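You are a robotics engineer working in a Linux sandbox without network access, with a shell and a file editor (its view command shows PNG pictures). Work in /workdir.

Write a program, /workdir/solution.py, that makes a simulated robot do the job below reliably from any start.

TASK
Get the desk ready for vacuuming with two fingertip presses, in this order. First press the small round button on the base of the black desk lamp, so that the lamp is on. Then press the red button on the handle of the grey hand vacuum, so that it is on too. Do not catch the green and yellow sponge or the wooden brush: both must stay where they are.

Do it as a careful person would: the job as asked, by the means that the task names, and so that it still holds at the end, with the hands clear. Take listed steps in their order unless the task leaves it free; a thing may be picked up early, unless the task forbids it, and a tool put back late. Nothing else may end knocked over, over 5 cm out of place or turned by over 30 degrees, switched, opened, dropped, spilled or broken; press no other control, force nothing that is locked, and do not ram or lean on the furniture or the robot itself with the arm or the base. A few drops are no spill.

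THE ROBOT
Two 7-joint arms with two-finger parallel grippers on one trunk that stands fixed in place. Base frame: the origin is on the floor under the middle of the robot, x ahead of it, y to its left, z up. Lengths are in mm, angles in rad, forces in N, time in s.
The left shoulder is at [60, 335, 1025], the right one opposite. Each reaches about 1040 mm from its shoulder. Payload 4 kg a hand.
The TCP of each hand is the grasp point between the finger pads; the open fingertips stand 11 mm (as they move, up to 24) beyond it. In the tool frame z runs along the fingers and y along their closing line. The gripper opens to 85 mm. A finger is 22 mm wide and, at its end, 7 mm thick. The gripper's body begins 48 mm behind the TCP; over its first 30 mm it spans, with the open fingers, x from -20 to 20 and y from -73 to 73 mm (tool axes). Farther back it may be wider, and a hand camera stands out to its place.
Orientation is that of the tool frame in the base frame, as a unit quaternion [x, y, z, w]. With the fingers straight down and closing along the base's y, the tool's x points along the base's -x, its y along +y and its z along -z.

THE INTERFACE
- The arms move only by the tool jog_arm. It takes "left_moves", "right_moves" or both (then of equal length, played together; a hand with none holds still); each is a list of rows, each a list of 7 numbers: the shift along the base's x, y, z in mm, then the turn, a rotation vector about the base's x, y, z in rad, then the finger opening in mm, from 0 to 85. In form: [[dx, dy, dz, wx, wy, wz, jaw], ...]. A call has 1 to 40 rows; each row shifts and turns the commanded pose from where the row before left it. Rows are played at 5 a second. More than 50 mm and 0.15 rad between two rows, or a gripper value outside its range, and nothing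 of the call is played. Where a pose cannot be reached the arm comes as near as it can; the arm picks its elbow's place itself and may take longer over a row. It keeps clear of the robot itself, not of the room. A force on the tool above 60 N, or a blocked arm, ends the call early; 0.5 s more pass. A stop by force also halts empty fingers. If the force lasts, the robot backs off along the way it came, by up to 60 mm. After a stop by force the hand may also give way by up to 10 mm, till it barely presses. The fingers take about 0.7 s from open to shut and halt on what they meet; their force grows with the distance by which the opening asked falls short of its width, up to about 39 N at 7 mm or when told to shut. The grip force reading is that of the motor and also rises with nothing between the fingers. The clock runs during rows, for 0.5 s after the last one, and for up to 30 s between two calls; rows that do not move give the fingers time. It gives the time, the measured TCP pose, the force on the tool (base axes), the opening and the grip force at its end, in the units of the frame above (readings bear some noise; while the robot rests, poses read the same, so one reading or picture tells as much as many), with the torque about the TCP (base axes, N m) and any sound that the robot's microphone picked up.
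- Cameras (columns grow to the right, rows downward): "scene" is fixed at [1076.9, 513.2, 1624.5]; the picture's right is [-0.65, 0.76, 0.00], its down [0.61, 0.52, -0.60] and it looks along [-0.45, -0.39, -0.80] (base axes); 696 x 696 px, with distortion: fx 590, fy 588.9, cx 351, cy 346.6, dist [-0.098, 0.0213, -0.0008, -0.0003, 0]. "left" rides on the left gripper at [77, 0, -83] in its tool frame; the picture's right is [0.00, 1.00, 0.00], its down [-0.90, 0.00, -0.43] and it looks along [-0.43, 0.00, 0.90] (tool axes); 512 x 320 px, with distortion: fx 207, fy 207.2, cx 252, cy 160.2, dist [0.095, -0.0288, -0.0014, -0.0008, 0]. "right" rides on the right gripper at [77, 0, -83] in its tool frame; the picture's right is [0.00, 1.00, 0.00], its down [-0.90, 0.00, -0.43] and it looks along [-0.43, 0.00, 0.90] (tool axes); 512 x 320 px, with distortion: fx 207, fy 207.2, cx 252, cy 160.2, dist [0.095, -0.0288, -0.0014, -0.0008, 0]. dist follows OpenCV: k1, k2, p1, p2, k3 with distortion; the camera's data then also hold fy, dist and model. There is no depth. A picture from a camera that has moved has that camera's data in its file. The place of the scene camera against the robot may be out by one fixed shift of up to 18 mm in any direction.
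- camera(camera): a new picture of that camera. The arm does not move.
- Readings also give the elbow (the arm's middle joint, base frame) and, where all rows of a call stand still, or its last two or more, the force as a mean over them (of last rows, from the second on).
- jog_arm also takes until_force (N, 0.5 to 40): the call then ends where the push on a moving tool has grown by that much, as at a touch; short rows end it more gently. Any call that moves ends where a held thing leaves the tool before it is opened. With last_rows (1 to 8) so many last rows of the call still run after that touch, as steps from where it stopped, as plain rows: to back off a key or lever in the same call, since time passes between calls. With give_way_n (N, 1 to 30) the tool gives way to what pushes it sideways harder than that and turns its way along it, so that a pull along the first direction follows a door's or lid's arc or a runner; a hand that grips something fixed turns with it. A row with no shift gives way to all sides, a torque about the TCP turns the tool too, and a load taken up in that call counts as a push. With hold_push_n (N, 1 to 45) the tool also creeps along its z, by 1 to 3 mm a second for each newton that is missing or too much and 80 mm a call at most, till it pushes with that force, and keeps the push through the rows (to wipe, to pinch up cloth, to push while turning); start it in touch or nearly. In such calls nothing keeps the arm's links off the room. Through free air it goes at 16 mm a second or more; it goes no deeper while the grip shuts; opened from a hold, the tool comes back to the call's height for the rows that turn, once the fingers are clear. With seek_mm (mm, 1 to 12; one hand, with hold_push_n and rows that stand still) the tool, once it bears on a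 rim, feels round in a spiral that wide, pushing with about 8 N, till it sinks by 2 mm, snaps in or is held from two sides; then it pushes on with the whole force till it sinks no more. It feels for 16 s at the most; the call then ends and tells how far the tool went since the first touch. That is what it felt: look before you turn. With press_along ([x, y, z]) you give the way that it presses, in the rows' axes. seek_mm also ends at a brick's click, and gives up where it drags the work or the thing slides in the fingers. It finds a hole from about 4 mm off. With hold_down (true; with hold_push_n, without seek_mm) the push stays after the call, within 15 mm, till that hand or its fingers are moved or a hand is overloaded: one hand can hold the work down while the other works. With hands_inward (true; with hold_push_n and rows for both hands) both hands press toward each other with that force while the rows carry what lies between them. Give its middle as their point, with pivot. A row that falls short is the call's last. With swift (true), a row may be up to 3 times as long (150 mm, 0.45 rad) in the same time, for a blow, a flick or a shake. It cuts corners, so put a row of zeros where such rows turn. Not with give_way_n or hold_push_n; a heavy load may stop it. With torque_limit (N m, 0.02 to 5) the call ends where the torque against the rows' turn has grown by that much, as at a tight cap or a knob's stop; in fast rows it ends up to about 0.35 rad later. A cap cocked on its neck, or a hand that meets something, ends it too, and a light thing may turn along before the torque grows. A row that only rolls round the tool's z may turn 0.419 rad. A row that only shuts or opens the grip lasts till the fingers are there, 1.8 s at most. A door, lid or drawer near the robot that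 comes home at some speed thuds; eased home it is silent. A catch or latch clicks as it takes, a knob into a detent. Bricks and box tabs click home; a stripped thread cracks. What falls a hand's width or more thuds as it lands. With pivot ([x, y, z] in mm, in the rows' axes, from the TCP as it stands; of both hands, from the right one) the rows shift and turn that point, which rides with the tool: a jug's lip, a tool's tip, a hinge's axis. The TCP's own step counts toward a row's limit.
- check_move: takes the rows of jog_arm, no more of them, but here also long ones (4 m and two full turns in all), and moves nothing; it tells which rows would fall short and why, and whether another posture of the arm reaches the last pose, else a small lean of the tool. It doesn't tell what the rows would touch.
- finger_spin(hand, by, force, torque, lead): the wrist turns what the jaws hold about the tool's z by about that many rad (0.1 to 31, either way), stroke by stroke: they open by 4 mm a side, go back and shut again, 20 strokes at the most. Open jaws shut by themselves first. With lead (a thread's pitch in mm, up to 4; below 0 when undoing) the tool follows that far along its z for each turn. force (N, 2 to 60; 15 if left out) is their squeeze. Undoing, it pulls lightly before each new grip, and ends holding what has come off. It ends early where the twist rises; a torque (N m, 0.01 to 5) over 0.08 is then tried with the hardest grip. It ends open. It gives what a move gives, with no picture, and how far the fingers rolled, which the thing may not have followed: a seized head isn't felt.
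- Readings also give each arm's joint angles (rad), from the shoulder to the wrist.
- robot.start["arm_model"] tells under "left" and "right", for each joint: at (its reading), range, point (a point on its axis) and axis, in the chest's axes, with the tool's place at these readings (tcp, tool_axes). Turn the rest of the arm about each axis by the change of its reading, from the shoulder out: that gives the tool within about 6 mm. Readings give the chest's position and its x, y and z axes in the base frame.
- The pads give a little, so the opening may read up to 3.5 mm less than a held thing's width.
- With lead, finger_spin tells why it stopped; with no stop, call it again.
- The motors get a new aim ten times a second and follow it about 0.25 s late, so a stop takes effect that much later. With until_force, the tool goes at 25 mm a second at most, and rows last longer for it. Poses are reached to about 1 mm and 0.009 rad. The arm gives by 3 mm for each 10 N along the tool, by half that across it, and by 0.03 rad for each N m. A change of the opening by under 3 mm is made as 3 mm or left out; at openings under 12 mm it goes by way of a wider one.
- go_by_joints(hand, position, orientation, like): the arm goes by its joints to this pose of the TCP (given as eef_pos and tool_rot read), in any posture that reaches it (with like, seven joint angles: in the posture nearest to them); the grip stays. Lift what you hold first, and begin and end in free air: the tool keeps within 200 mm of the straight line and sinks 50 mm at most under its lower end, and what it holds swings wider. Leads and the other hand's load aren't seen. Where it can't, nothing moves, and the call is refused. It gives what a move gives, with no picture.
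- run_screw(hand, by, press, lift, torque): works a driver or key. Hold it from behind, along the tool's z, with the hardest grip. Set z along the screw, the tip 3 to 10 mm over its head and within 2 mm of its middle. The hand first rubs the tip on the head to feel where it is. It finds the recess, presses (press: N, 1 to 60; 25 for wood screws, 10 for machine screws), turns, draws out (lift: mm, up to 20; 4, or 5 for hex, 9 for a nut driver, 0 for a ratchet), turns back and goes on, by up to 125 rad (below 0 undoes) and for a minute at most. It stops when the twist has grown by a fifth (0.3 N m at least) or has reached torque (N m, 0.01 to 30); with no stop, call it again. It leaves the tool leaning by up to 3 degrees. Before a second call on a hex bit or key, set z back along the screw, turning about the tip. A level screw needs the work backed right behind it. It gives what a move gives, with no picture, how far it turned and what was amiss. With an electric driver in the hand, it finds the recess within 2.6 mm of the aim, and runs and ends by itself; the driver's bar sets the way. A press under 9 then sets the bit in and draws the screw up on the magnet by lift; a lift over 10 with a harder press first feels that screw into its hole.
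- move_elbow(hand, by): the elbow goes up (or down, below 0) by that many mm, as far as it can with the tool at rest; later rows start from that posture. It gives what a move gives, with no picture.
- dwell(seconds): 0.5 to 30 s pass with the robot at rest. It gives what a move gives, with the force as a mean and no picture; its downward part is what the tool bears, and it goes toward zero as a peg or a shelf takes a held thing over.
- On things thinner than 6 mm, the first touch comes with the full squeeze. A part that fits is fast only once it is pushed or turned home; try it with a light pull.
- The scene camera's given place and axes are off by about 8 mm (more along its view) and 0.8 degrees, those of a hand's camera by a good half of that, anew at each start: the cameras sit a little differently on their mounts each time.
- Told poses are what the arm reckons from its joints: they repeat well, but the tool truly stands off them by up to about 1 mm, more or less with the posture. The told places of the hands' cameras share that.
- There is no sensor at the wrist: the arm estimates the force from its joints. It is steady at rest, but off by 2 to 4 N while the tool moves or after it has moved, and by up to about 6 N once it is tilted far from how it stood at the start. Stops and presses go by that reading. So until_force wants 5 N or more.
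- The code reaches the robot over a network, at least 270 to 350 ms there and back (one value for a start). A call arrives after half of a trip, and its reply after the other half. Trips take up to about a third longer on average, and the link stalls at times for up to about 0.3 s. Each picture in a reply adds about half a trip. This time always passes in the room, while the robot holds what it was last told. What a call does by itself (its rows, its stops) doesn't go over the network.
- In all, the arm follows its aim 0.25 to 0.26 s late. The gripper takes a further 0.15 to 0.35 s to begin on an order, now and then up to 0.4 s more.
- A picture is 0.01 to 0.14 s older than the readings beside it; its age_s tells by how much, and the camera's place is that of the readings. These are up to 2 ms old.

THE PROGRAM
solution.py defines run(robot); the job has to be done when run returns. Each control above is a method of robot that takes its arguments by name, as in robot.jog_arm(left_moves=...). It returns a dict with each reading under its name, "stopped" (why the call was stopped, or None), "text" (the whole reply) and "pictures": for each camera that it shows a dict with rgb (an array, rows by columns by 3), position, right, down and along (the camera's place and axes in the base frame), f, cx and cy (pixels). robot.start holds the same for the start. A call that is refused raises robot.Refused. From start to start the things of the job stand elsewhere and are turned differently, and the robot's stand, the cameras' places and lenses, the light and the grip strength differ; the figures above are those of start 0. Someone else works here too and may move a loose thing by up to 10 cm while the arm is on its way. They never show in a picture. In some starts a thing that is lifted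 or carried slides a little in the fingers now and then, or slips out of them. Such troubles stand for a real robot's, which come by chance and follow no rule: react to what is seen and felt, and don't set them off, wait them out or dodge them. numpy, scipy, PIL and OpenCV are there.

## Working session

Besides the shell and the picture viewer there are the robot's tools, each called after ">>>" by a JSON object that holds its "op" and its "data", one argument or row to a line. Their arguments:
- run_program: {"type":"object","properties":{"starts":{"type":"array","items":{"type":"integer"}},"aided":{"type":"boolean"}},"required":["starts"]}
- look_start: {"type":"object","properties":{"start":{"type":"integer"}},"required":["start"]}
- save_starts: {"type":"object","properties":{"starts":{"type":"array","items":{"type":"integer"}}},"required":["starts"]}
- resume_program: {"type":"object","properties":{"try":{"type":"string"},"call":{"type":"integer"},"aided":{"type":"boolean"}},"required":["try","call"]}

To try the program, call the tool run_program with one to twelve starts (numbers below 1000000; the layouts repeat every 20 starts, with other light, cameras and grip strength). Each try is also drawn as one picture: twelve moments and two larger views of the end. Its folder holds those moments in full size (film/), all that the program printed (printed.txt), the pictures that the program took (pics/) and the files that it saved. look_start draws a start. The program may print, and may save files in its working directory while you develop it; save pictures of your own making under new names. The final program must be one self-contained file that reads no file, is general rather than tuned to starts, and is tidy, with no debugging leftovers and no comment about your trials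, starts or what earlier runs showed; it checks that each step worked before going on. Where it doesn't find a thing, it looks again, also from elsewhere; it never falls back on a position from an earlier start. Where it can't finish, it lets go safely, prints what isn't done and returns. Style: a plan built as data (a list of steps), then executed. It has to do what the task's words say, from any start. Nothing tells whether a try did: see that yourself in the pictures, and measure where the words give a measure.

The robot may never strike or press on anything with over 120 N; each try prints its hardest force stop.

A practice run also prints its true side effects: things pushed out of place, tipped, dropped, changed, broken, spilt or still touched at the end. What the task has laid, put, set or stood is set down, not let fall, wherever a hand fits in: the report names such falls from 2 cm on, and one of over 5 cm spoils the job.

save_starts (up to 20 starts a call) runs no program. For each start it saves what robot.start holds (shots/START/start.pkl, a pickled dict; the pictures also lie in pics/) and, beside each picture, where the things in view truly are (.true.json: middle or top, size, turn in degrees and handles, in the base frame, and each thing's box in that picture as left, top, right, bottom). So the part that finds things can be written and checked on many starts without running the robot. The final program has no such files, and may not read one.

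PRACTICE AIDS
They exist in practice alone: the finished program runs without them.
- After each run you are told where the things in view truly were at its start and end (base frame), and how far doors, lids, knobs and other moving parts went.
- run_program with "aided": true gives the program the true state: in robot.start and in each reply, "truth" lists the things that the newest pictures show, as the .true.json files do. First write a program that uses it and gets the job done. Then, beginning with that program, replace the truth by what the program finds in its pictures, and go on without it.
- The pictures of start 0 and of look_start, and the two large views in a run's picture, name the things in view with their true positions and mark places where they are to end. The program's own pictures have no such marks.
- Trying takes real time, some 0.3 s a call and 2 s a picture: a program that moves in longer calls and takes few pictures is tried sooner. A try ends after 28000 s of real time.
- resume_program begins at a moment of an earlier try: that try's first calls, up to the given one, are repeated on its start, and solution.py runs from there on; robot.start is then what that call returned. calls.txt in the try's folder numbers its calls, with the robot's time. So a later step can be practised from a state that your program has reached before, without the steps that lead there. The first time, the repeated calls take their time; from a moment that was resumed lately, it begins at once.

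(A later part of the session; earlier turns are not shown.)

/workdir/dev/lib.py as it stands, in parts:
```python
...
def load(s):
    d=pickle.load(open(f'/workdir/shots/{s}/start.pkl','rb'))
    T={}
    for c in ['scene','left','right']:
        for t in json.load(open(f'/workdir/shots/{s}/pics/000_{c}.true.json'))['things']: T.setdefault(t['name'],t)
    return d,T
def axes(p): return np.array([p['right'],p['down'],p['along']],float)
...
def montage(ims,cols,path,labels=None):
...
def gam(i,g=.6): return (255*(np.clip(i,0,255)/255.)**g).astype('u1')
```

View /tmp/a.png

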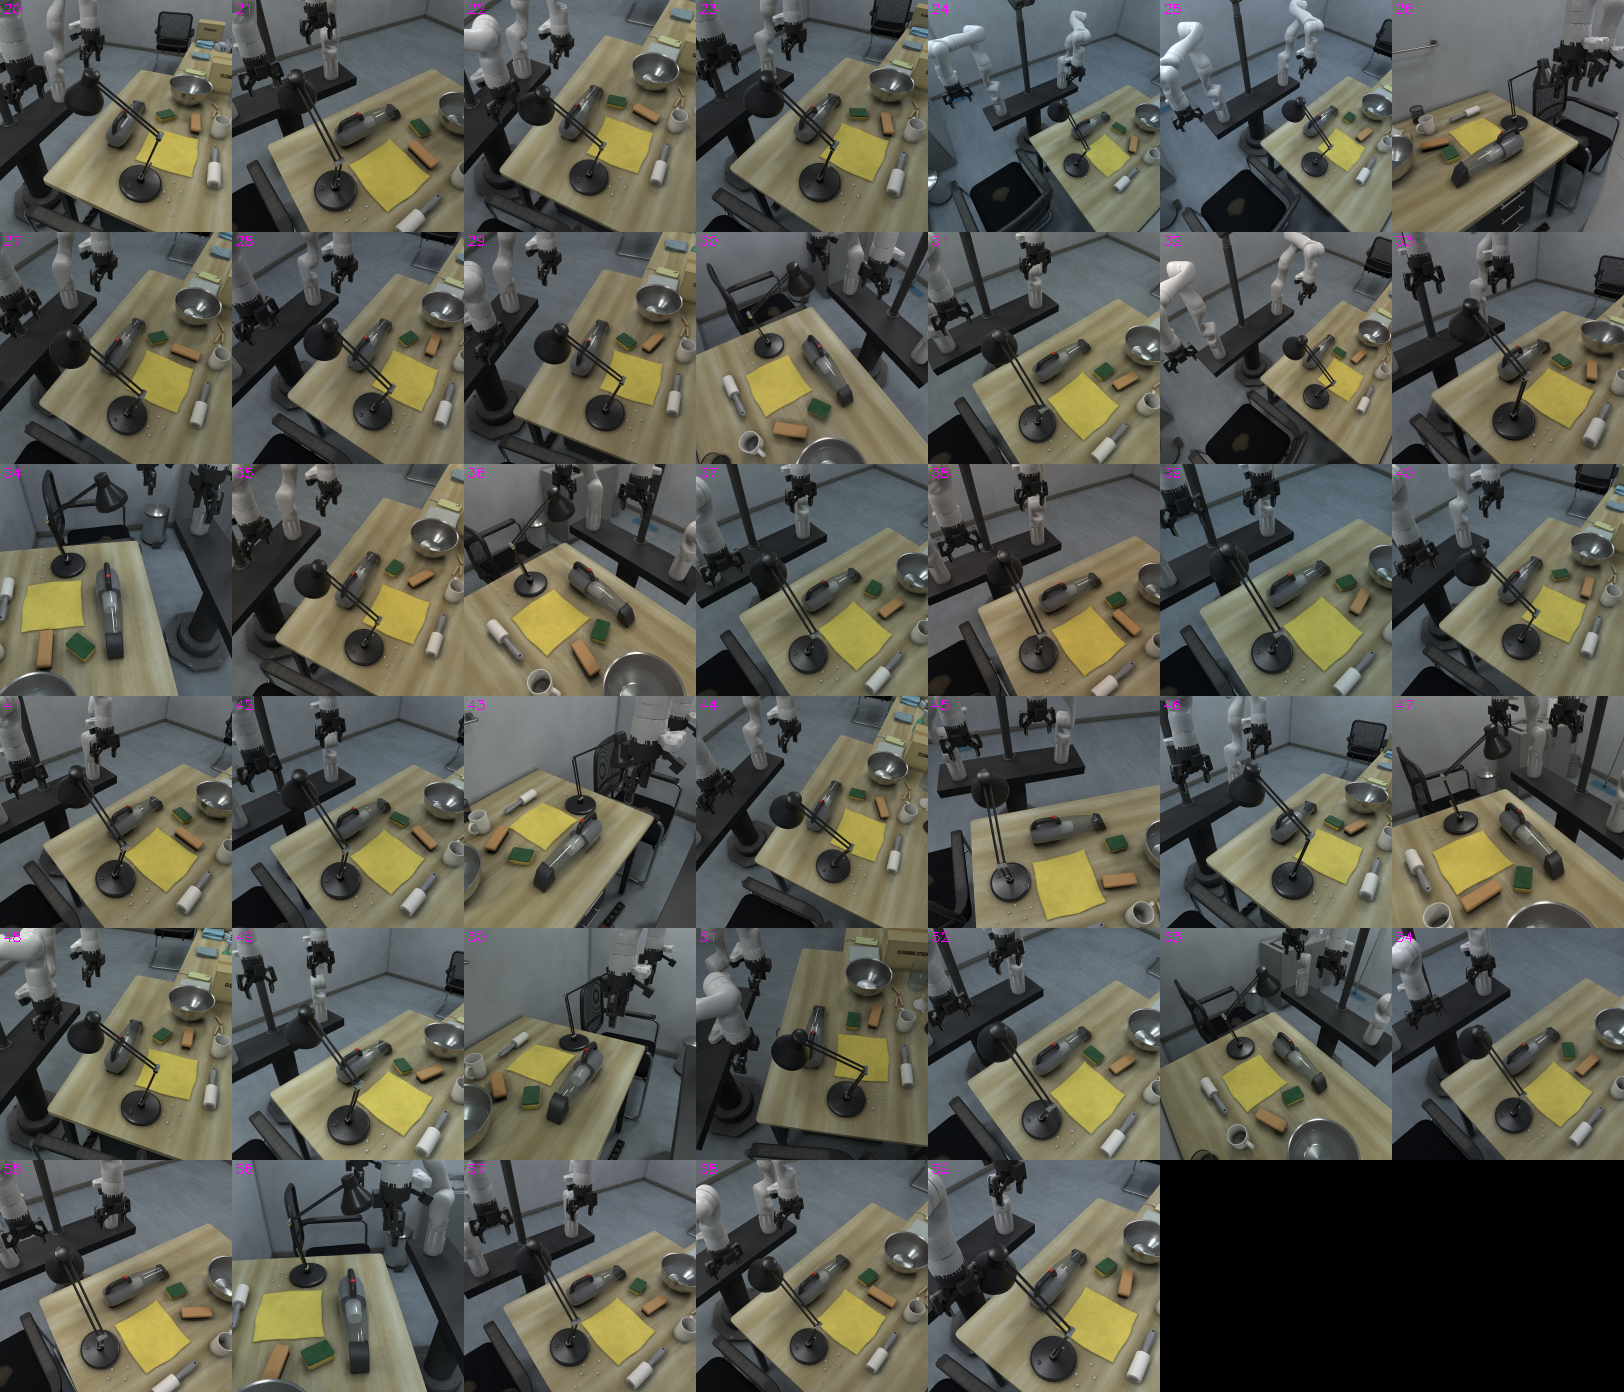

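View /tmp/b.png

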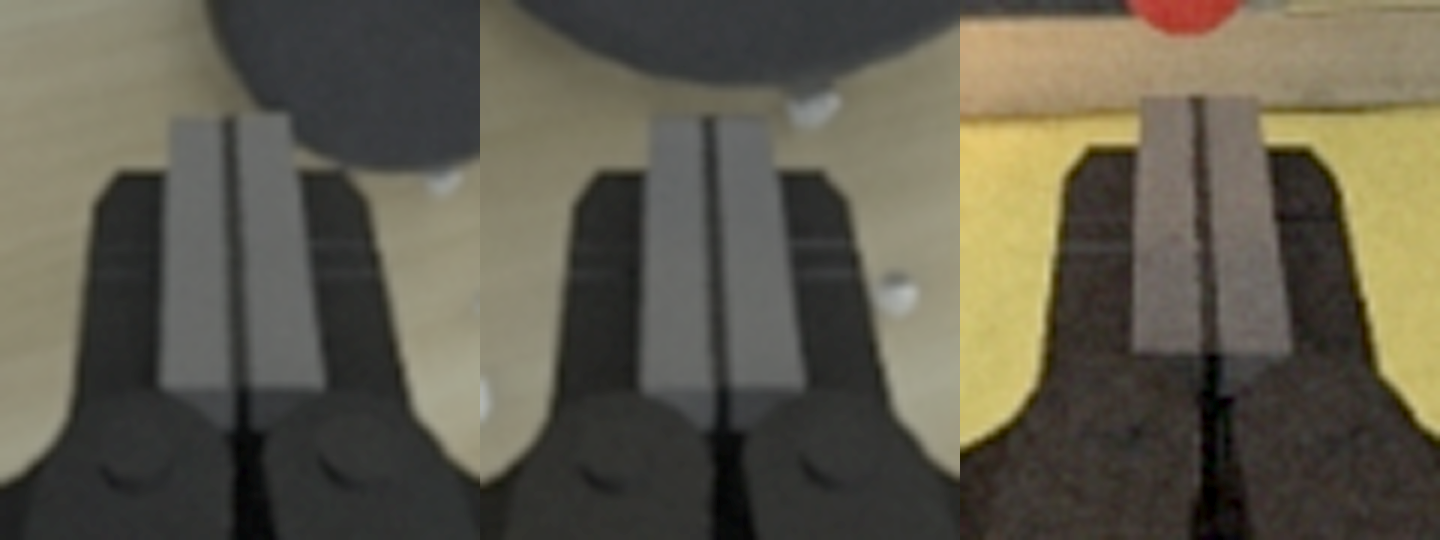

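```bash
cd /workdir; cp solution.py dev/exp2.py; cat > solution.py <<'EOF'
"""Switch on the desk lamp, then the hand vacuum, each with one fingertip press.

Lengths are in mm, angles in rad, forces in N; places are in the base frame unless noted.
"""
import itertools
from collections import namedtuple

import cv2
import numpy as np
from scipy.spatial.transform import Rotation

Pose = namedtuple("Pose", "position turn")
Lamp = namedtuple("Lamp", "foot yaw")
Step = namedtuple("Step", "name action device retry_from")

LAMP, VACUUM = "lamp", "vacuum"
SIDES = {"left": 1.0, "right": -1.0}
UP = np.array([0.0, 0.0, 1.0])
DOWN = Rotation.from_quat([0, 1, 0, 0])

# The lamp's shape in its own frame: origin under the middle of the base, shade toward -x.
BASE_RADIUS, BASE_RIM_HEIGHT = 85.0, 12.0
LAMP_BUTTON = np.array([-30.0, -46.0, 25.0])
LAMP_BUTTON_RADIUS, LAMP_BUTTON_HEIGHT = 7.0, 4.0
LAMP_JOINTS = np.array([[0.0, 0.0, 45.0], [42.0, 0.0, 268.0], [-170.0, 0.0, 405.0]])
SHADE_BALLS = np.array([[-220, 0, 335, 74], [-200, 0, 385, 45], [-187, 0, 425, 36]], float)
LIT_PATCH = np.array([[x, y, 0] for x in range(-320, -130, 20) for y in range(-90, 91, 20)], float)

# The vacuum's red button: its radius, and the height of its top over the desk.
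RED_RADIUS, RED_HEIGHT = 8.0, 154.0

# The shut fingers in the tool frame: the pads' face toward the camera, half width, root and tip.
PAD_FACE, PAD_HALF, PAD_ROOT, PAD_TIP = 11.0, 6.3, -13.5, 24.0
SHOULDER = np.array([60.0, 335.0, 1025.0])
UPPER_ARM, FOREARM, WRIST_TO_TCP = 421.0, 314.0, 309.0

# Where the fingertip stands, from the button and in tool axes, to look at it.
GATE, OVERLOOK, HOVER = np.array([[0.0, 0.0, -170.0], [-45.0, 0.0, -80.0], [0.0, 0.0, -42.0]])
PRESS_FORCE = {LAMP: 11.0, VACUUM: 14.0}
WANTED_ROOM = 70.0
MAX_SETBACKS = 8


class Setback(Exception):
    """A step did not do what it was meant to do."""


# ---------------------------------------------------------------- geometry and pictures

def unit(vectors):
    return vectors / np.linalg.norm(vectors, axis=-1, keepdims=True)


def ring(count):
    angles = np.linspace(0, 2 * np.pi, count, endpoint=False)
    return np.stack([np.cos(angles), np.sin(angles), np.zeros(count)], axis=-1)


def grid(*axes):
    return np.stack(np.meshgrid(*axes, indexing="ij"), axis=-1).reshape(-1, len(axes))


def on_lamp(lamp, points):
    return lamp.foot + Rotation.from_euler("z", lamp.yaw).apply(points)


def ramp(values, full):
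    """Evidence from 0 to 1; what lies outside the picture gives none."""
    return np.clip(np.nan_to_num(values) / full, 0.0, 1.0)


def best_near(score, start, sight_line, across, along, rounds):
    """Climb a score of places on ever finer grids, stretched along the line of sight."""
    line = unit(sight_line)
    side = unit(np.cross(line, [0.0, 1.0, 0.1]))
    basis = np.array([across * side, across * np.cross(line, side), along * line])
    offsets = grid(*[np.linspace(-1, 1, 7)] * 3) @ basis
    for shrink in 0.5 ** np.arange(rounds):
        places = start + shrink * offsets
        scores = score(places)
        start = places[np.argmax(scores)]
    return start, scores.max()


class View:
    """A picture with its camera, and layers for brightness, yellowness and redness."""

    def __init__(self, picture):
        self.position = np.array(picture["position"], float)
        self.axes = np.array([picture["right"], picture["down"], picture["along"]], float)
        self.focal = np.array([picture["f"], picture.get("fy", picture["f"])], float)
        self.centre = np.array([picture["cx"], picture["cy"]], float)
        self.dist = np.array(picture.get("dist", np.zeros(5)), float)
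        smooth = cv2.GaussianBlur(np.asarray(picture["rgb"], np.float32), (0, 0), 0.7) + 8
        red, green, blue = cv2.split(smooth)
        self.light = np.log((red + green + blue) / 3)
        self.warmth = np.log((red + green) / 2 / blue)
        self.redness = (red - np.maximum(green, blue)) / (red + np.maximum(green, blue))

    def project(self, points):
        local = (points - self.position) @ self.axes.T
        depth = np.maximum(local[..., 2], 1e-3)
        x, y = local[..., 0] / depth, local[..., 1] / depth
        r2 = x * x + y * y
        k1, k2, p1, p2, k3 = self.dist
        gain = 1 + r2 * (k1 + r2 * (k2 + r2 * k3))
        bent = np.stack([x * gain + 2 * p1 * x * y + p2 * (r2 + 2 * x * x),
                         y * gain + 2 * p2 * x * y + p1 * (r2 + 2 * y * y)], axis=-1)
        return np.where(r2[..., None] < 2.2, bent * self.focal + self.centre, -10.0)

    def sample(self, layer, points):
        """The layer's values where these points appear, NaN outside the picture."""
        pixels = self.project(points).astype(np.float32)
        values = cv2.remap(layer, pixels.reshape(len(pixels), -1, 2), None, cv2.INTER_LINEAR,
                           borderMode=cv2.BORDER_CONSTANT, borderValue=np.nan)
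        return values.reshape(pixels.shape[:-1])

    def ray(self, pixel):
        flat = (np.asarray(pixel, float) - self.centre) / self.focal
        x, y = cv2.undistortPoints(flat.reshape(1, 1, 2), np.eye(3), self.dist).ravel()
        return unit(np.array([x, y, 1.0]) @ self.axes)


def triangulate(sightings):
    """The point nearest to the lines (camera, point seen), and its widest miss."""
    eyes = np.array([eye for eye, _ in sightings])
    lines = unit(np.array([point for _, point in sightings]) - eyes)
    across = np.eye(3) - lines[:, :, None] * lines[:, None, :]
    point = np.linalg.solve(across.sum(axis=0), np.einsum("nij,nj->i", across, eyes))
    return point, np.linalg.norm(np.einsum("nij,nj->ni", across, point - eyes), axis=1).max()


# ---------------------------------------------------------------- finding things

def rim_contrast(view, feet, band, count):
    """How much brighter and yellower it is just outside a lamp base than just inside it."""
    outward = ring(count)
    far_side = (feet - view.position) @ outward.T > 0
    rim = feet[:, None] + BASE_RADIUS * outward + BASE_RIM_HEIGHT * far_side[..., None] * UP
    outside, inside = rim + band * outward, rim - band * outward
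    return [view.sample(layer, outside) - view.sample(layer, inside)
            for layer in (view.light, view.warmth)]


def base_likeness(view, feet):
    brighter, yellower = rim_contrast(view, feet, 11.0, 20)
    return np.minimum(ramp(brighter, 0.5), ramp(yellower, 0.12)).mean(axis=1)


def fit_base(view, guess):
    """The lamp's foot near the guess as this view shows it, and how like a base it looks."""
    line = guess - view.position
    pixel = np.linalg.norm(line) / view.focal[0]
    foot = guess
    for band, across, along, rounds in ((9.0, 30.0, 60.0, 2), (1.5 * pixel, 6.0, 24.0, 5)):
        foot, _ = best_near(lambda feet: ramp(rim_contrast(view, feet, band, 60)[0], 1.2).mean(axis=1),
                            foot, line, across, along, rounds)
    return foot, base_likeness(view, foot[None])[0]


def find_base(view):
    """Search the whole work space, at any usual desk height, for the lamp's base."""
    levels = [grid(np.arange(250.0, 1100, 11), np.arange(-700.0, 700, 11), [height])
              for height in np.arange(640.0, 890, 40)]
    scores = np.concatenate([base_likeness(view, level) for level in levels])
    return fit_base(view, np.concatenate(levels)[np.argmax(scores)])


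def arm_likeness(view, lamp):
    """How well thin dark rods and a dark shade appear where this lamp would have them."""
    joints = on_lamp(lamp, LAMP_JOINTS)
    rods = []
    for start, end in zip(joints, joints[1:]):
        points = np.linspace(start, end, 22)[2:-2]
        across = unit(np.cross(end - start, points - view.position))[:, None]
        beside, within = (view.sample(view.light, points[:, None] + across * np.array(steps)[:, None])
                          for steps in ([-26.0, 26.0], np.arange(-12.0, 13, 3)))
        rods.append(ramp(beside.min(axis=1) - within.min(axis=1), 0.4).mean())
    shade = np.concatenate([on_lamp(lamp, ball[:3]) + 0.55 * ball[3] * ring(8) @ view.axes
                            for ball in SHADE_BALLS])
    black = np.nan_to_num(view.sample(view.light, lamp.foot + 50 * ring(12) + 20 * UP), nan=4.0)
    return sum(rods) + 0.5 * ramp(np.median(black) + 0.5 - view.sample(view.light, shade), 0.3).mean()


def find_lamp(views):
    fits = [(view, *find_base(view)) for view in views]
    _, best_foot, best_score = max(fits, key=lambda fit: fit[2])
    if best_score < 0.6:
        return None
    fits = [fit for fit in fits if fit[2] > 0.6 and np.linalg.norm(fit[1] - best_foot) < 70]
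    yaws = np.radians(np.arange(-180, 180, 3))
    scores = [sum(arm_likeness(view, Lamp(foot, yaw)) for view, foot, _ in fits) for yaw in yaws]
    if max(scores) < 0.7:
        return None
    return Lamp(np.mean([foot for _, foot, _ in fits], axis=0), yaws[np.argmax(scores)])


def find_lamp_button(view, lamp):
    """The top of the small round button, from its outline on the base; None if not seen."""
    swings = np.radians(np.arange(-24, 24.1, 0.5))
    places = np.array([on_lamp(Lamp(lamp.foot, lamp.yaw + swing), LAMP_BUTTON * [scale, scale, 1])
                       for swing in swings for scale in np.linspace(0.92, 1.08, 17)])
    outward = ring(32)
    facing = outward[outward @ unit(view.position - places.mean(axis=0)) > 0]
    normals = np.concatenate([outward, facing])
    outline = places[:, None] + LAMP_BUTTON_RADIUS * normals
    outline[:, len(outward):] -= LAMP_BUTTON_HEIGHT * UP
    step = view.sample(view.light, outline + normals) - view.sample(view.light, outline - normals)
    scores = np.sqrt(ramp(np.abs(step), 0.3)).mean(axis=1)
    if scores.max() < 1.4 * np.median(scores) or not scores.any():
        return None
    return places[np.argmax(scores)]


def find_red_buttons(view, desk_height):
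    """Red spots of the button's size at its height, as (likeness, place), the best first."""
    count, labels, stats, middles = cv2.connectedComponentsWithStats(np.uint8(view.redness > 0.27))
    found = []
    for label in range(1, count):
        area, ray = stats[label, cv2.CC_STAT_AREA], view.ray(middles[label])
        if area < 6 or ray[2] > -0.2:
            continue
        distance = (desk_height + RED_HEIGHT - view.position[2]) / ray[2]
        place = view.position + distance * ray
        size = np.sqrt(area / np.pi) * distance * (ray @ view.axes[2]) ** 1.5 / view.focal[0]
        redness = np.percentile(view.redness[labels == label], 75)
        if 0.6 < size / RED_RADIUS < 1.5 and redness > 0.33 and 200 < place[0] < 1100:
            found.append((redness - 0.3 * abs(np.log(size / RED_RADIUS)), place))
    return sorted(found, key=lambda spot: -spot[0])


def find_vacuum(views, desk_height):
    """The place of the red button on which the views agree best, or None."""
    spots = [spot for view in views for spot in find_red_buttons(view, desk_height)]
    groups = [[spot for spot in spots if np.linalg.norm(spot[1] - place) < 60] for _, place in spots]
    if not groups:
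        return None
    best = max(groups, key=lambda group: sum(likeness for likeness, _ in group))
    return np.mean([place for _, place in best], axis=0)


def mounting_error(views, poses):
    """How far a hand's camera sits off its told place (tool axes), by the shut pads it sees."""
    def face(ys, zs):
        return grid([PAD_FACE], ys, zs)

    pad_ys, side_zs = [-4.5, -3.0, 3.0, 4.5], np.linspace(PAD_ROOT + 2, 12, 8)
    slit_zs = np.linspace(PAD_ROOT + 2, PAD_TIP - 2, 8)
    bright_dark = [(face([-2.5, 2.5], slit_zs), face([0.0, 0.0], slit_zs)),
                   (face([0.8 - PAD_HALF, PAD_HALF - 0.8], side_zs),
                    face([-0.8 - PAD_HALF, PAD_HALF + 0.8], side_zs)),
                   (face(pad_ys, [PAD_ROOT + 0.8]), face(pad_ys, [PAD_ROOT - 0.8]))]
    tip = (face(pad_ys, [PAD_TIP - 1.2]), face(pad_ys, [PAD_TIP + 1.2]))

    def score(errors):
        total = 0.0
        for view, pose in zip(views, poses):
            def contrast(pair, layer):
                one, other = (view.sample(layer, pose.position + (points - errors[:, None])
                                          @ pose.turn.as_matrix().T) for points in pair)
                return np.nan_to_num(one - other)
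            total += sum(np.clip(contrast(pair, view.light), -1, 1).mean(axis=1) for pair in bright_dark)
            total += np.minimum(np.hypot(contrast(tip, view.light), contrast(tip, view.warmth)),
                                0.5).mean(axis=1)
        return total / len(views)

    line = np.array([PAD_FACE, 0.0, 5.0]) - poses[0].turn.inv().apply(views[0].position - poses[0].position)
    sweep = grid(np.arange(-13, 13.1, 0.7), np.arange(-10, 10.1, 0.7), [0.0])
    error, strength = best_near(score, sweep[np.argmax(score(sweep))], line, 1.5, 9.0, 4)
    return error if strength > 0.6 else np.zeros(3)


# ---------------------------------------------------------------- keeping clear

def arm_balls(hand, pose, gap):
    """Balls (x, y, z, radius) that cover the gripper, its camera, the wrist and the forearm."""
    balls = [[0, 0, -105, 45], [-50, 0, -105, 32], [80, 0, -90, 30], [0, 0, -160, 48],
             [0, 0, -210, 48], [0, 0, -260, 52], [0, 0, -WRIST_TO_TCP, 60]]
    for side in (-1, 1):
        balls += [[0, side * (gap / 2 + 2), 11, 13], [0, side * (gap / 2 + 6), -15, 16],
                  [0, side * (gap / 3 + 18), -42, 20], [0, side * 42, -68, 30], [60, side * 20, -160, 35]]
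    balls = np.array(balls, float)
    balls[:, :3] = pose.position + pose.turn.apply(balls[:, :3])
    wrist, shoulder = balls[6, :3], SHOULDER * [1, SIDES[hand], 1]
    span, line = np.linalg.norm(wrist - shoulder), unit(wrist - shoulder)
    foot = min((UPPER_ARM ** 2 - FOREARM ** 2 + span ** 2) / (2 * span), UPPER_ARM)
    elbow = shoulder + foot * line + np.sqrt(UPPER_ARM ** 2 - foot ** 2) * unit(UP - line[2] * line)
    return np.vstack([balls, np.c_[np.linspace(wrist, elbow, 6)[1:], np.full(5, 55.0)]])


def lamp_balls(lamp):
    rods = np.vstack([np.linspace(a, b, 10) for a, b in zip(LAMP_JOINTS, LAMP_JOINTS[1:])])
    balls = np.vstack([np.c_[rods, np.full(len(rods), 22.0)], SHADE_BALLS])
    return np.c_[on_lamp(lamp, balls[:, :3]), balls[:, 3]]


def vacuum_balls(button):
    return np.c_[button - 45 * UP + np.vstack([np.zeros(3), 75 * ring(8)]), np.full(9, 45.0)]


def room_along(hand, poses, gap, obstacles):
    """The free room round the arm at each of these poses."""
    balls = np.array([arm_balls(hand, pose, gap) for pose in poses])[:, :, None]
    apart = np.linalg.norm(balls[..., :3] - obstacles[:, :3], axis=-1)
    return (apart - balls[..., 3] - obstacles[:, 3]).min(axis=(1, 2))


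def crowding(room):
    return (np.maximum(WANTED_ROOM - room, 0.0) ** 2).sum()


def rows_between(start, goal, gap, stride):
    shift, turn = goal.position - start.position, (goal.turn * start.turn.inv()).as_rotvec()
    count = int(np.ceil(max(np.linalg.norm(shift) / stride, np.linalg.norm(turn) / 0.12, 1)))
    return [[*map(float, shift / count), *map(float, turn / count), float(gap)]] * count


def poses_between(start, goal):
    rows = np.cumsum(rows_between(start, goal, 0, 25.0), axis=0)
    return [Pose(start.position + row[:3], Rotation.from_rotvec(row[3:6]) * start.turn) for row in rows]


def fingertip_at(button, turn, offset):
    """The pose that puts the lowest part of the shut fingertips at this offset from the button."""
    downhill = turn.inv().apply(-UP)[1]
    tip = np.array([0.0, np.clip(30 * downhill, -5.0, 5.0), PAD_TIP])
    return Pose(button + turn.apply(offset - tip), turn)


def within_reach(hand, pose):
    wrist = pose.position - pose.turn.apply([0, 0, WRIST_TO_TCP])
    return 300 < np.linalg.norm(wrist - SHOULDER * [1, SIDES[hand], 1]) < UPPER_ARM + FOREARM - 10


# ---------------------------------------------------------------- the robot at work

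class Job:
    """The robot, what is known of the desk, and the steps that the plan is made of."""

    def __init__(self, robot):
        self.robot = robot
        self.readings = robot.start
        self.lamp = None
        self.buttons = {}
        self.hand = None
        self.turn = None
        self.gate = None
        self.views_before = None
        self.surveys_failed = 0
        self.switched_on = []

    def pose(self, hand):
        return Pose(np.array(self.readings[hand + "_eef_pos"], float),
                    Rotation.from_quat(self.readings[hand + "_tool_rot"]))

    def gap(self, hand):
        gap = float(np.clip(self.readings[hand + "_finger_gap"], 0, 85))
        return gap if gap > 5 else 0.0

    def look(self, camera):
        return View(self.robot.camera(camera=camera)["pictures"][camera])

    def jog(self, hand, rows, **options):
        self.readings = self.robot.jog_arm(**{hand + "_moves": rows}, **options)
        return self.readings

    def move(self, hand, goal, gap=0.0, stride=30.0):
        rows = rows_between(self.pose(hand), goal, gap, stride)
        for first in range(0, len(rows), 40):
            stopped = self.jog(hand, rows[first:first + 40])["stopped"]
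            if stopped:
                raise Setback(f"the {hand} arm stopped: {stopped}")
        if np.linalg.norm(self.pose(hand).position - goal.position) > 12:
            raise Setback(f"the {hand} hand fell short of its aim")

    def obstacles(self, hand, leave_out=None):
        other = "left" if hand == "right" else "right"
        balls = [lamp_balls(self.lamp), arm_balls(other, self.pose(other), self.gap(other))]
        if VACUUM in self.buttons and leave_out != VACUUM:
            balls.append(vacuum_balls(self.buttons[VACUUM]))
        return np.vstack(balls)

    def route(self, hand, goal):
        """The roomiest short way to the goal, by one waypoint: (cost, waypoint)."""
        start, obstacles, gap = self.pose(hand), self.obstacles(hand), self.gap(hand)
        places = grid([290.0, 380.0, 480.0], SIDES[hand] * np.arange(150.0, 560, 100),
                      self.lamp.foot[2] + np.array([300.0, 420.0, 540.0]))
        routes = []
        for place in [start.position, *places]:
            waypoint = Pose(place, start.turn)
            room = np.concatenate([room_along(hand, poses_between(a, b), gap, obstacles)
                                   for a, b in ((start, waypoint), (waypoint, goal))])
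            routes.append((crowding(room) + 25 * len(room), waypoint, room))
        cost, waypoint, room = min(routes, key=lambda route: route[0])
        if room.min() < min(15.0, room_along(hand, [start], gap, obstacles)[0] - 3):
            raise Setback(f"the {hand} hand has no clear way")
        return cost, waypoint

    def travel(self, hand, goal):
        _, waypoint = self.route(hand, goal)
        if np.linalg.norm(waypoint.position - self.pose(hand).position) > 1:
            self.move(hand, waypoint, self.gap(hand))
        self.move(hand, goal)

    def stances(self, device):
        """The (hand, turn) pairs that can press this button, the roomiest and most upright first."""
        options = []
        for hand, roll, lean in itertools.product(SIDES, range(-90, 91, 15), range(-30, 31, 5)):
            turn = Rotation.from_euler("xz", [lean, roll], degrees=True) * DOWN
            poses = [fingertip_at(self.buttons[device], turn, offset)
                     for offset in (GATE, OVERLOOK, HOVER, np.zeros(3))]
            if not all(within_reach(hand, pose) for pose in poses):
                continue
            room = room_along(hand, poses, 0.0, self.obstacles(hand, leave_out=device))
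            if room.min() > 3:
                crossing = max(-SIDES[hand] * self.buttons[device][1], 0.0)
                options.append((crowding(room) + 2 * lean ** 2 + 0.5 * roll ** 2 + 10 * crossing, hand, turn))
        return [option[1:] for option in sorted(options, key=lambda option: option[0])]

    def sight(self, device):
        """Look at the button with the working hand: (view, pose, place seen)."""
        view, expected = self.look(self.hand), self.buttons[device]
        if device == LAMP:
            foot, likeness = fit_base(view, self.lamp.foot)
            place = find_lamp_button(view, Lamp(foot, self.lamp.yaw)) if likeness > 0.45 else None
            if place is not None:
                yaw = np.arctan2(*(place - foot)[1::-1]) - np.arctan2(*LAMP_BUTTON[1::-1])
                self.lamp = Lamp(foot, yaw)
        else:
            place = next((place for _, place in find_red_buttons(view, expected[2] - RED_HEIGHT)
                          if np.linalg.norm(place - expected) < 45), None)
        if place is None:
            raise Setback(f"the {device}'s button is not where it was expected")
        self.buttons[device] = place
        return view, self.pose(self.hand), place

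    def back_out(self):
        """Draw the working hand back from the button, the way it came in."""
        if self.gate is not None:
            gate, self.gate = self.gate, None
            self.move(self.hand, gate)

    def look_from_elsewhere(self):
        """Draw both hands back, out of the scene camera's way, to see the desk from higher up."""
        for hand, side in SIDES.items():
            here = self.pose(hand)
            back = np.array([300.0, here.position[1], here.position[2]])
            lookout = np.array([300.0, side * (480.0 - 140.0 * (self.surveys_failed % 2)), 1280.0])
            if self.lamp is None:
                self.move(hand, Pose(back, here.turn), self.gap(hand))
                self.move(hand, Pose(lookout, Rotation.from_euler("y", -0.6) * DOWN))
            else:
                self.travel(hand, Pose(lookout, Rotation.from_euler("y", -0.6) * DOWN))

    # The steps of the plan.

    def survey(self, device):
        if self.surveys_failed:
            self.look_from_elsewhere()
        views = [self.look(camera) for camera in ("scene", *SIDES)]
        lamp = find_lamp(views)
        red = find_vacuum(views, lamp.foot[2]) if lamp else None
        if lamp:
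            self.lamp = lamp
            self.buttons[LAMP] = on_lamp(lamp, LAMP_BUTTON)
        if red is not None:
            self.buttons[VACUUM] = red
        if lamp is None or (device == VACUUM and red is None):
            self.surveys_failed += 1
            raise Setback(f"the {VACUUM if lamp else LAMP} was not found")
        self.surveys_failed = 0

    def approach(self, device):
        stances = self.stances(device)
        if not stances:
            raise Setback(f"no hand can get at the {device}'s button")
        self.hand, self.turn = stances[0]
        gate = fingertip_at(self.buttons[device], self.turn, GATE)
        self.travel(self.hand, gate)
        self.gate = gate

    def aim(self, device):
        sightings = [self.sight(device)]
        for offset in (OVERLOOK, HOVER):
            self.move(self.hand, fingertip_at(self.buttons[device], self.turn, offset), stride=20.0)
            sightings.append(self.sight(device))
        views, poses, places = zip(*sightings)
        place, miss = triangulate([(view.position, place) for view, place in zip(views, places)])
        if miss > 3.5:
            raise Setback(f"the looks at the {device}'s button disagree by {miss:.0f} mm")
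        self.buttons[device] = place + self.turn.apply(mounting_error(views, poses))
        if device == LAMP:
            self.views_before = [self.look("scene"), views[-1]]

    def press(self, device):
        button, hover = self.buttons[device], self.pose(self.hand)
        self.move(self.hand, fingertip_at(button + 12 * UP, self.turn, np.zeros(3)), stride=10.0)
        rows = [[0, 0, -1.0, 0, 0, 0, 0]] * 36 + [[0, 0, 7.0, 0, 0, 0, 0]] * 4
        reply = self.jog(self.hand, rows, until_force=PRESS_FORCE[device], last_rows=4)
        if device == LAMP:
            self.move(self.hand, hover, stride=10.0)
        elif str(reply.get("heard", "")).count("click") % 2 == 0:
            raise Setback("the vacuum's button did not click on")
        else:
            self.switched_on.append(VACUUM)

    def check_light(self, device):
        patch = on_lamp(self.lamp, LIT_PATCH)
        changes = []
        for before, after in zip(self.views_before, (self.look("scene"), self.look(self.hand))):
            change = after.sample(after.redness, patch) - before.sample(before.redness, patch)
            if np.isfinite(change).sum() > 15:
                changes.append(np.nanmedian(change))
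        if max(changes, key=abs, default=0.0) < 0.03:
            raise Setback("the lamp does not light the desk")
        self.switched_on.append(device)

    def withdraw(self, device):
        self.back_out()
        rest = np.array([330.0, SIDES[self.hand] * 400.0, self.lamp.foot[2] + 380.0])
        self.travel(self.hand, Pose(rest, DOWN))


def build_plan():
    plan = []
    for device in (LAMP, VACUUM):
        first = len(plan)
        plan += [Step(f"find the {device}", Job.survey, device, first),
                 Step(f"go to the {device}", Job.approach, device, first),
                 Step(f"aim at the {device}'s button", Job.aim, device, first),
                 Step(f"press the {device}'s button", Job.press, device, first)]
        if device == LAMP:
            plan.append(Step("see that the lamp is lit", Job.check_light, device, first))
        plan.append(Step(f"take the hand clear of the {device}", Job.withdraw, device, len(plan)))
    return plan


def run(robot):
    job, plan = Job(robot), build_plan()
    index = setbacks = 0
    while index < len(plan) and setbacks <= MAX_SETBACKS:
        step = plan[index]
        try:
            step.action(job, step.device)
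            index += 1
        except (Setback, robot.Refused) as why:
            print(f"Could not {step.name}: {why}")
            index, setbacks = step.retry_from, setbacks + 1
            try:
                job.back_out()
            except (Setback, robot.Refused) as why:
                print(f"Could not back out: {why}")
    if index < len(plan):
        print("Not done: " + "; ".join(step.name for step in plan[index:]))
    else:
        print("The lamp and the vacuum are on, and the hands are clear.")
EOF
cd dev; cat > t_coarse.py <<'EOF'
import sys,time; sys.path.insert(0,'/workdir')
from lib import *
import solution as S
for s in range(int(sys.argv[1]),int(sys.argv[2])):
    d,T=load(s); t=time.time()
    b=np.array(T['desk lamp switch']['centre'])+[30,46,0]; b[2]=750; v=np.array(T['hand vacuum power button']['handles'][0])
    V=[S.View(d['pictures'][c]) for c in('scene','left','right')]
    fits=[S.find_base(x) for x in V]; t=time.time()
    L=S.find_lamp(V); t=time.time()-t
    r=S.find_vacuum(V,L.foot[2]) if L else None
    print(s,' '.join(f'{sc:.2f}/{np.linalg.norm(f-b):4.0f}' for f,sc in fits),'|',L and ((L.foot-b).round().tolist(),int(np.degrees(L.yaw).round())),'red',None if r is None else (r-v).round(),[[(round(float(k),2),int(np.linalg.norm(p-v))) for k,p in S.find_red_buttons(x,750)] for x in V],f'{t:.1f}s')
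EOF
(python3 t_coarse.py 0 30 > /tmp/o1 2>&1 & python3 t_coarse.py 30 60 > /tmp/o2 2>&1; wait); cat /tmp/o1 /tmp/o2
```

```text
0 0.95/  29 0.65/  62 0.96/   7 | ([-7.0, 1.0, 16.0], 6) red [ -2. -10.  16.] [[(0.37, 25)], [(0.47, 4)], [(0.41, 3)]] 3.4s
1 0.95/  25 0.65/   9 0.95/   6 | ([6.0, -2.0, -11.0], 6) red [  8.  -3. -11.] [[(0.42, 39)], [(0.49, 6)], [(0.42, 11)]] 4.0s
2 0.85/  23 0.73/  10 0.66/  12 | ([-2.0, 2.0, -7.0], 0) red [-2.  2. -7.] [[(0.34, 1)], [(0.48, 3)], [(0.44, 14)]] 3.9s
3 0.94/  28 0.61/  74 0.95/  12 | ([8.0, 4.0, -16.0], -6) red [ 12.   2. -16.] [[(0.46, 25)], [(0.49, 2)], [(0.47, 2)]] 3.3s
4 1.00/  25 0.60/ 409 0.96/  14 | ([-0.0, -13.0, -14.0], 0) red [  6.  -8. -14.] [[(0.41, 4)], [(0.47, 3)], []] 2.7s
5 0.82/  17 0.60/   5 0.50/  43 | ([4.0, 8.0, -5.0], -6) red [ 9. -4. -5.] [[(0.26, 25)], [(0.49, 2)], []] 3.1s
6 0.95/  23 0.69/  56 0.97/  11 | ([-10.0, 2.0, 8.0], 6) red [  3. -10.   8.] [[(0.42, 28)], [(0.49, 1)], [(0.46, 13)]] 3.0s
7 0.85/  18 0.66/  10 0.48/   9 | ([6.0, -1.0, -3.0], -9) red [ 7. -0. -3.] [[(0.44, 20)], [(0.45, 4)], [(0.44, 3)]] 2.9s
8 0.90/  20 0.77/  11 0.92/   9 | ([8.0, -3.0, -7.0], -21) red [ 3. -1. -7.] [[(0.5, 6)], [(0.45, 2)], [(0.44, 9)]] 2.2s
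9 0.95/  19 0.55/  16 0.50/  42 | ([12.0, 11.0, 11.0], 6) red [-6.  4. 11.] [[(0.4, 18)], [(0.51, 14)], []] 3.0s
10 0.76/  14 0.54/  85 0.94/  23 | ([6.0, -1.0, -3.0], 6) red [-4. -3. -3.] [[(0.45, 6)], [(0.48, 3)], [(0.44, 18)]] 3.0s
11 0.93/   7 0.70/  20 0.97/  20 | ([5.0, -1.0, -13.0], -9) red [ -2.  -2. -13.] [[(0.42, 12)], [(0.42, 6)], [(0.4, 18)]] 3.7s
12 0.91/  25 0.63/  11 0.93/  14 | ([5.0, -6.0, -7.0], -9) red [ 9. -5. -7.] [[(0.44, 30)], [(0.46, 6)], [(0.48, 13)]] 4.4s
13 0.89/  14 0.61/  32 0.70/   6 | ([-7.0, -3.0, 4.0], 6) red [-6. -9.  4.] [[(0.42, 14)], [(0.4, 10)], [(0.43, 7)]] 3.9s
14 0.93/  18 0.55/  52 0.94/  12 | ([-1.0, 2.0, -5.0], 6) red [-1.  9. -5.] [[(0.36, 18)], [(0.42, 11)], [(0.46, 2)]] 3.5s
15 0.76/  17 0.72/  13 0.84/   7 | ([6.0, -7.0, 1.0], -6) red [ 7. -8.  1.] [[(0.46, 20)], [(0.47, 7)], [(0.46, 5)]] 3.0s
16 0.89/  21 0.75/   7 0.70/   7 | ([-5.0, -0.0, -4.0], -9) red [-7.  0. -4.] [[(0.42, 20)], [(0.45, 6)], [(0.41, 5)]] 3.2s
17 0.85/  18 0.64/   6 0.92/  14 | ([7.0, -3.0, -3.0], -9) red [ 6. -8. -3.] [[(0.34, 24)], [(0.48, 4)], [(0.5, 17)]] 3.2s
18 0.96/  25 0.68/  31 0.59/   8 | ([-19.0, -1.0, 3.0], 3) red [ -5. -12.   3.] [[(0.35, 22)], [(0.45, 1)], []] 3.2s
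19 0.92/   9 0.68/   7 0.67/  11 | ([-1.0, -1.0, -2.0], 3) red [-7. -0. -2.] [[(0.37, 11)], [(0.47, 7)], [(0.43, 6)]] 3.1s
20 0.77/   3 0.77/  10 0.83/  12 | ([5.0, -2.0, -5.0], -6) red [ 0. -2. -5.] [[(0.31, 10)], [(0.47, 3)], [(0.36, 8)]] 2.7s
21 0.90/  15 0.62/  15 0.95/   4 | ([-8.0, 4.0, -0.0], 3) red [-6.  2. -0.] [[(0.45, 5)], [(0.44, 7)], [(0.44, 8)]] 3.6s
22 0.90/  17 0.78/   5 0.69/  14 | ([6.0, 1.0, -0.0], 0) red [ 2.  1. -0.] [[(0.4, 9)], [(0.49, 2)], [(0.41, 1)]] 2.8s
23 0.93/  23 0.61/   6 0.76/   8 | ([-6.0, 3.0, -4.0], -9) red [-7.  0. -4.] [[(0.39, 15)], [(0.48, 10)], [(0.44, 2)]] 3.2s
24 0.91/  31 0.65/  14 0.66/  28 | ([22.0, 2.0, -9.0], 6) red [18.  1. -9.] [[(0.35, 35)], [(0.48, 3)], []] 3.3s
25 0.88/  23 0.56/   9 0.59/  37 | ([22.0, -5.0, -1.0], 3) red [10.  1. -1.] [[(0.33, 28)], [(0.5, 10)], []] 3.0s
26 0.76/  10 0.83/  10 0.75/  15 | ([5.0, -5.0, -3.0], -3) red [-0. -7. -3.] [[(0.5, 3)], [(0.42, 3)], [(0.44, 17)]] 3.4s
27 0.92/  14 0.69/   5 0.93/  10 | ([2.0, -3.0, 4.0], 3) red [-1. -5.  4.] [[(0.43, 20)], [(0.47, 1)], [(0.48, 11)]] 3.0s
28 0.92/   9 0.72/  10 0.94/  10 | ([-3.0, 3.0, -0.0], 3) red [-5.  0. -0.] [[(0.43, 5)], [(0.48, 7)], [(0.42, 11)]] 3.6s
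29 0.89/  13 0.60/   8 0.92/  12 | ([-3.0, 0.0, -3.0], -6) red [-5.  0. -3.] [[(0.44, 13)], [(0.48, 6)], [(0.49, 7)]] 3.3s
30 0.90/  11 0.68/   8 0.92/  15 | ([-0.0, 4.0, -8.0], -33) red [-3.  3. -8.] [[(0.37, 12)], [(0.44, 8)], [(0.46, 16)]] 3.4s
31 0.81/  10 0.74/  13 0.97/  11 | ([8.0, -3.0, -3.0], -6) red [ 3. -3. -3.] [[(0.46, 10)], [(0.45, 6)], [(0.47, 6)]] 3.1s
32 0.91/  26 0.58/  10 0.52/ 211 | ([-13.0, -21.0, -7.0], 0) red [ -8. -10.  -7.] [[(0.41, 26)], [(0.48, 14)], []] 2.9s
33 0.89/  23 0.76/   6 0.94/   6 | ([6.0, 4.0, -9.0], 9) red [11.  2. -9.] [[(0.38, 34)], [(0.48, 2)], [(0.44, 6)]] 3.4s
34 0.95/  30 0.53/  29 0.96/   6 | ([-1.0, -3.0, -15.0], 3) red [  5.   8. -15.] [[(0.44, 21)], [(0.41, 6)], [(0.48, 1)]] 3.3s
35 0.90/  17 0.66/   6 0.94/  10 | ([-6.0, -6.0, -0.0], 3) red [-10.  -8.  -0.] [[(0.45, 21)], [(0.46, 3)], [(0.46, 13)]] 3.2s
36 0.92/  35 0.64/  12 0.80/   7 | ([9.0, -12.0, -6.0], 0) red [ 5. -9. -6.] [[(0.42, 28)], [(0.46, 6)], [(0.43, 8)]] 3.6s
37 0.89/  21 0.70/  10 0.82/  11 | ([2.0, 1.0, -9.0], -9) red [ 4. -0. -9.] [[(0.43, 8)], [(0.47, 4)], [(0.43, 11)]] 3.2s
38 0.81/  24 0.60/  75 0.95/   7 | ([5.0, 13.0, -3.0], -6) red [ 4. 11. -3.] [[(0.49, 20)], [(0.46, 5)], [(0.42, 8)]] 3.4s
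39 0.83/  25 0.78/  11 0.72/  17 | ([7.0, -3.0, 5.0], -3) red [-6. -5.  5.] [[(0.43, 15)], [(0.47, 5)], [(0.38, 13)]] 3.1s
40 0.95/  21 0.71/  12 0.80/   7 | ([-3.0, 2.0, -6.0], 0) red [-5.  2. -6.] [[(0.36, 12)], [(0.48, 8)], [(0.44, 9)]] 3.3s
41 0.97/  11 0.75/   5 0.85/  12 | ([-4.0, 2.0, -1.0], -3) red [-9. -1. -1.] [[(0.42, 9)], [(0.5, 3)], [(0.45, 14)]] 4.0s
42 0.96/  15 0.74/  10 0.65/  21 | ([-0.0, 4.0, -12.0], -6) red [ -2.   3. -12.] [[(0.4, 1)], [(0.46, 9)], [(0.38, 12)]] 3.5s
43 0.84/  42 0.60/   6 0.97/  17 | ([21.0, 9.0, 4.0], -24) red [5. 1. 4.] [[(0.52, 33)], [(0.45, 9)], [(0.46, 6)]] 4.0s
44 0.91/  41 0.54/  16 0.96/  18 | ([-19.0, 9.0, -11.0], -6) red [-17.   5. -11.] [[(0.45, 38)], [(0.46, 13)], [(0.4, 16)]] 3.8s
45 0.75/  21 0.42/ 165 0.95/  19 | ([10.0, 9.0, -1.0], 6) red [-3.  4. -1.] [[(0.48, 15)], [(0.45, 13)], [(0.43, 8)]] 2.9s
46 0.90/  23 0.44/ 142 0.96/  14 | ([2.0, 1.0, -15.0], 0) red [  3.  -1. -15.] [[], [(0.45, 16)], [(0.44, 14)]] 2.9s
47 0.93/  30 0.75/  10 0.50/  20 | ([0.0, -13.0, -15.0], -3) red [  5.  -5. -15.] [[(0.44, 26)], [(0.44, 7)], [(0.41, 24)]] 3.3s
48 0.81/  23 0.74/   7 0.80/   7 | ([8.0, 0.0, 2.0], 3) red [ 6. -4.  2.] [[(0.28, 23)], [(0.48, 4)], [(0.39, 2)]] 2.9s
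49 0.92/  21 0.59/ 396 0.93/   4 | ([6.0, -9.0, -6.0], 6) red [  5. -15.  -6.] [[(0.38, 37)], [(0.39, 8)], []] 3.4s
50 0.86/  20 0.68/  69 0.92/   7 | ([9.0, -7.0, -3.0], -18) red [ 3. -3. -3.] [[(0.51, 11)], [(0.48, 4)], [(0.45, 4)]] 2.7s
51 0.93/  44 0.62/  36 0.97/  14 | ([-3.0, -6.0, 17.0], 0) red [-10. -14.  17.] [[(0.44, 9)], [(0.46, 12)], [(0.42, 2)]] 2.8s
52 0.77/  24 0.61/  14 0.96/   5 | ([-1.0, -10.0, -5.0], 3) red [-2. -6. -5.] [[(0.44, 20)], [(0.41, 6)], [(0.47, 1)]] 3.7s
53 0.98/  23 0.65/  21 0.87/  13 | ([-10.0, -1.0, 5.0], 9) red [-13.  -6.   5.] [[(0.34, 21)], [(0.47, 6)], [(0.45, 12)]] 2.8s
54 0.93/  27 0.60/  14 0.97/   9 | ([8.0, 4.0, -14.0], 6) red [ 11.   4. -14.] [[(0.45, 25)], [(0.5, 4)], [(0.46, 5)]] 3.1s
55 0.88/  11 0.77/   9 0.96/   7 | ([-3.0, -3.0, -2.0], -9) red [-4. -4. -2.] [[(0.47, 6)], [(0.47, 9)], [(0.45, 5)]] 3.3s
56 0.97/  17 0.82/  10 0.95/  14 | ([4.0, 8.0, -3.0], 3) red [ 4. 14. -3.] [[(0.44, 29)], [(0.44, 5)], []] 3.5s
57 0.92/  34 0.73/  15 0.96/   7 | ([-6.0, -2.0, -14.0], -12) red [ -2.  -0. -14.] [[(0.42, 17)], [(0.46, 5)], [(0.45, 9)]] 3.3s
58 0.90/  28 0.72/  13 0.93/   5 | ([1.0, -13.0, -4.0], 3) red [  2. -12.  -4.] [[(0.45, 35)], [(0.45, 11)], [(0.42, 4)]] 4.1s
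59 0.90/  21 0.77/  10 0.89/   6 | ([3.0, 0.0, -5.0], 3) red [10. -5. -5.] [[(0.44, 20)], [(0.45, 2)], []] 2.7s
```

```bash
cd /workdir/dev; cat > v_yaw.py <<'EOF'
import sys,time; sys.path.insert(0,'/workdir')
from lib import *
import solution as S
ims=[]
for s in map(int,sys.argv[1:]):
    d,T=load(s)
    V=[S.View(d['pictures'][c]) for c in('scene','left','right')]
    fits=[S.find_base(x) for x in V]
    im=gam(d['pictures']['scene']['rgb']).copy()
    L=S.Lamp(fits[0][0],0.)
    J=V[0].project(S.on_lamp(L,S.LAMP_JOINTS)).astype(int)
    cv2.polylines(im,[J],False,(255,0,0),1)
    for b in S.SHADE_BALLS:
        cv2.polylines(im,[V[0].project(S.on_lamp(L,b[:3])+b[3]*S.ring(30)@V[0].axes).astype(int)],True,(0,255,0),1)
    im=cv2.resize(im,(520,520),interpolation=cv2.INTER_AREA)
    pl=np.full((150,520,3),255,'u1'); ys=np.arange(-60,61,1)
    for v,(f,sc),col in zip(V,fits,[(255,0,0),(0,160,0),(0,0,255)]):
        if sc>.6: cv2.polylines(pl,[np.array([[260+4*y,149-55*S.arm_likeness(v,S.Lamp(f,np.radians(y)))] for y in ys]).astype(int)],False,col,1)
    cv2.line(pl,(260,0),(260,150),(0,0,0))
    ims.append(np.vstack([im,pl]))
montage(ims,3,'/tmp/a.png',sys.argv[1:])
EOF
python3 v_yaw.py 8 30 43 57 7 33
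```

```text
(no output)
```

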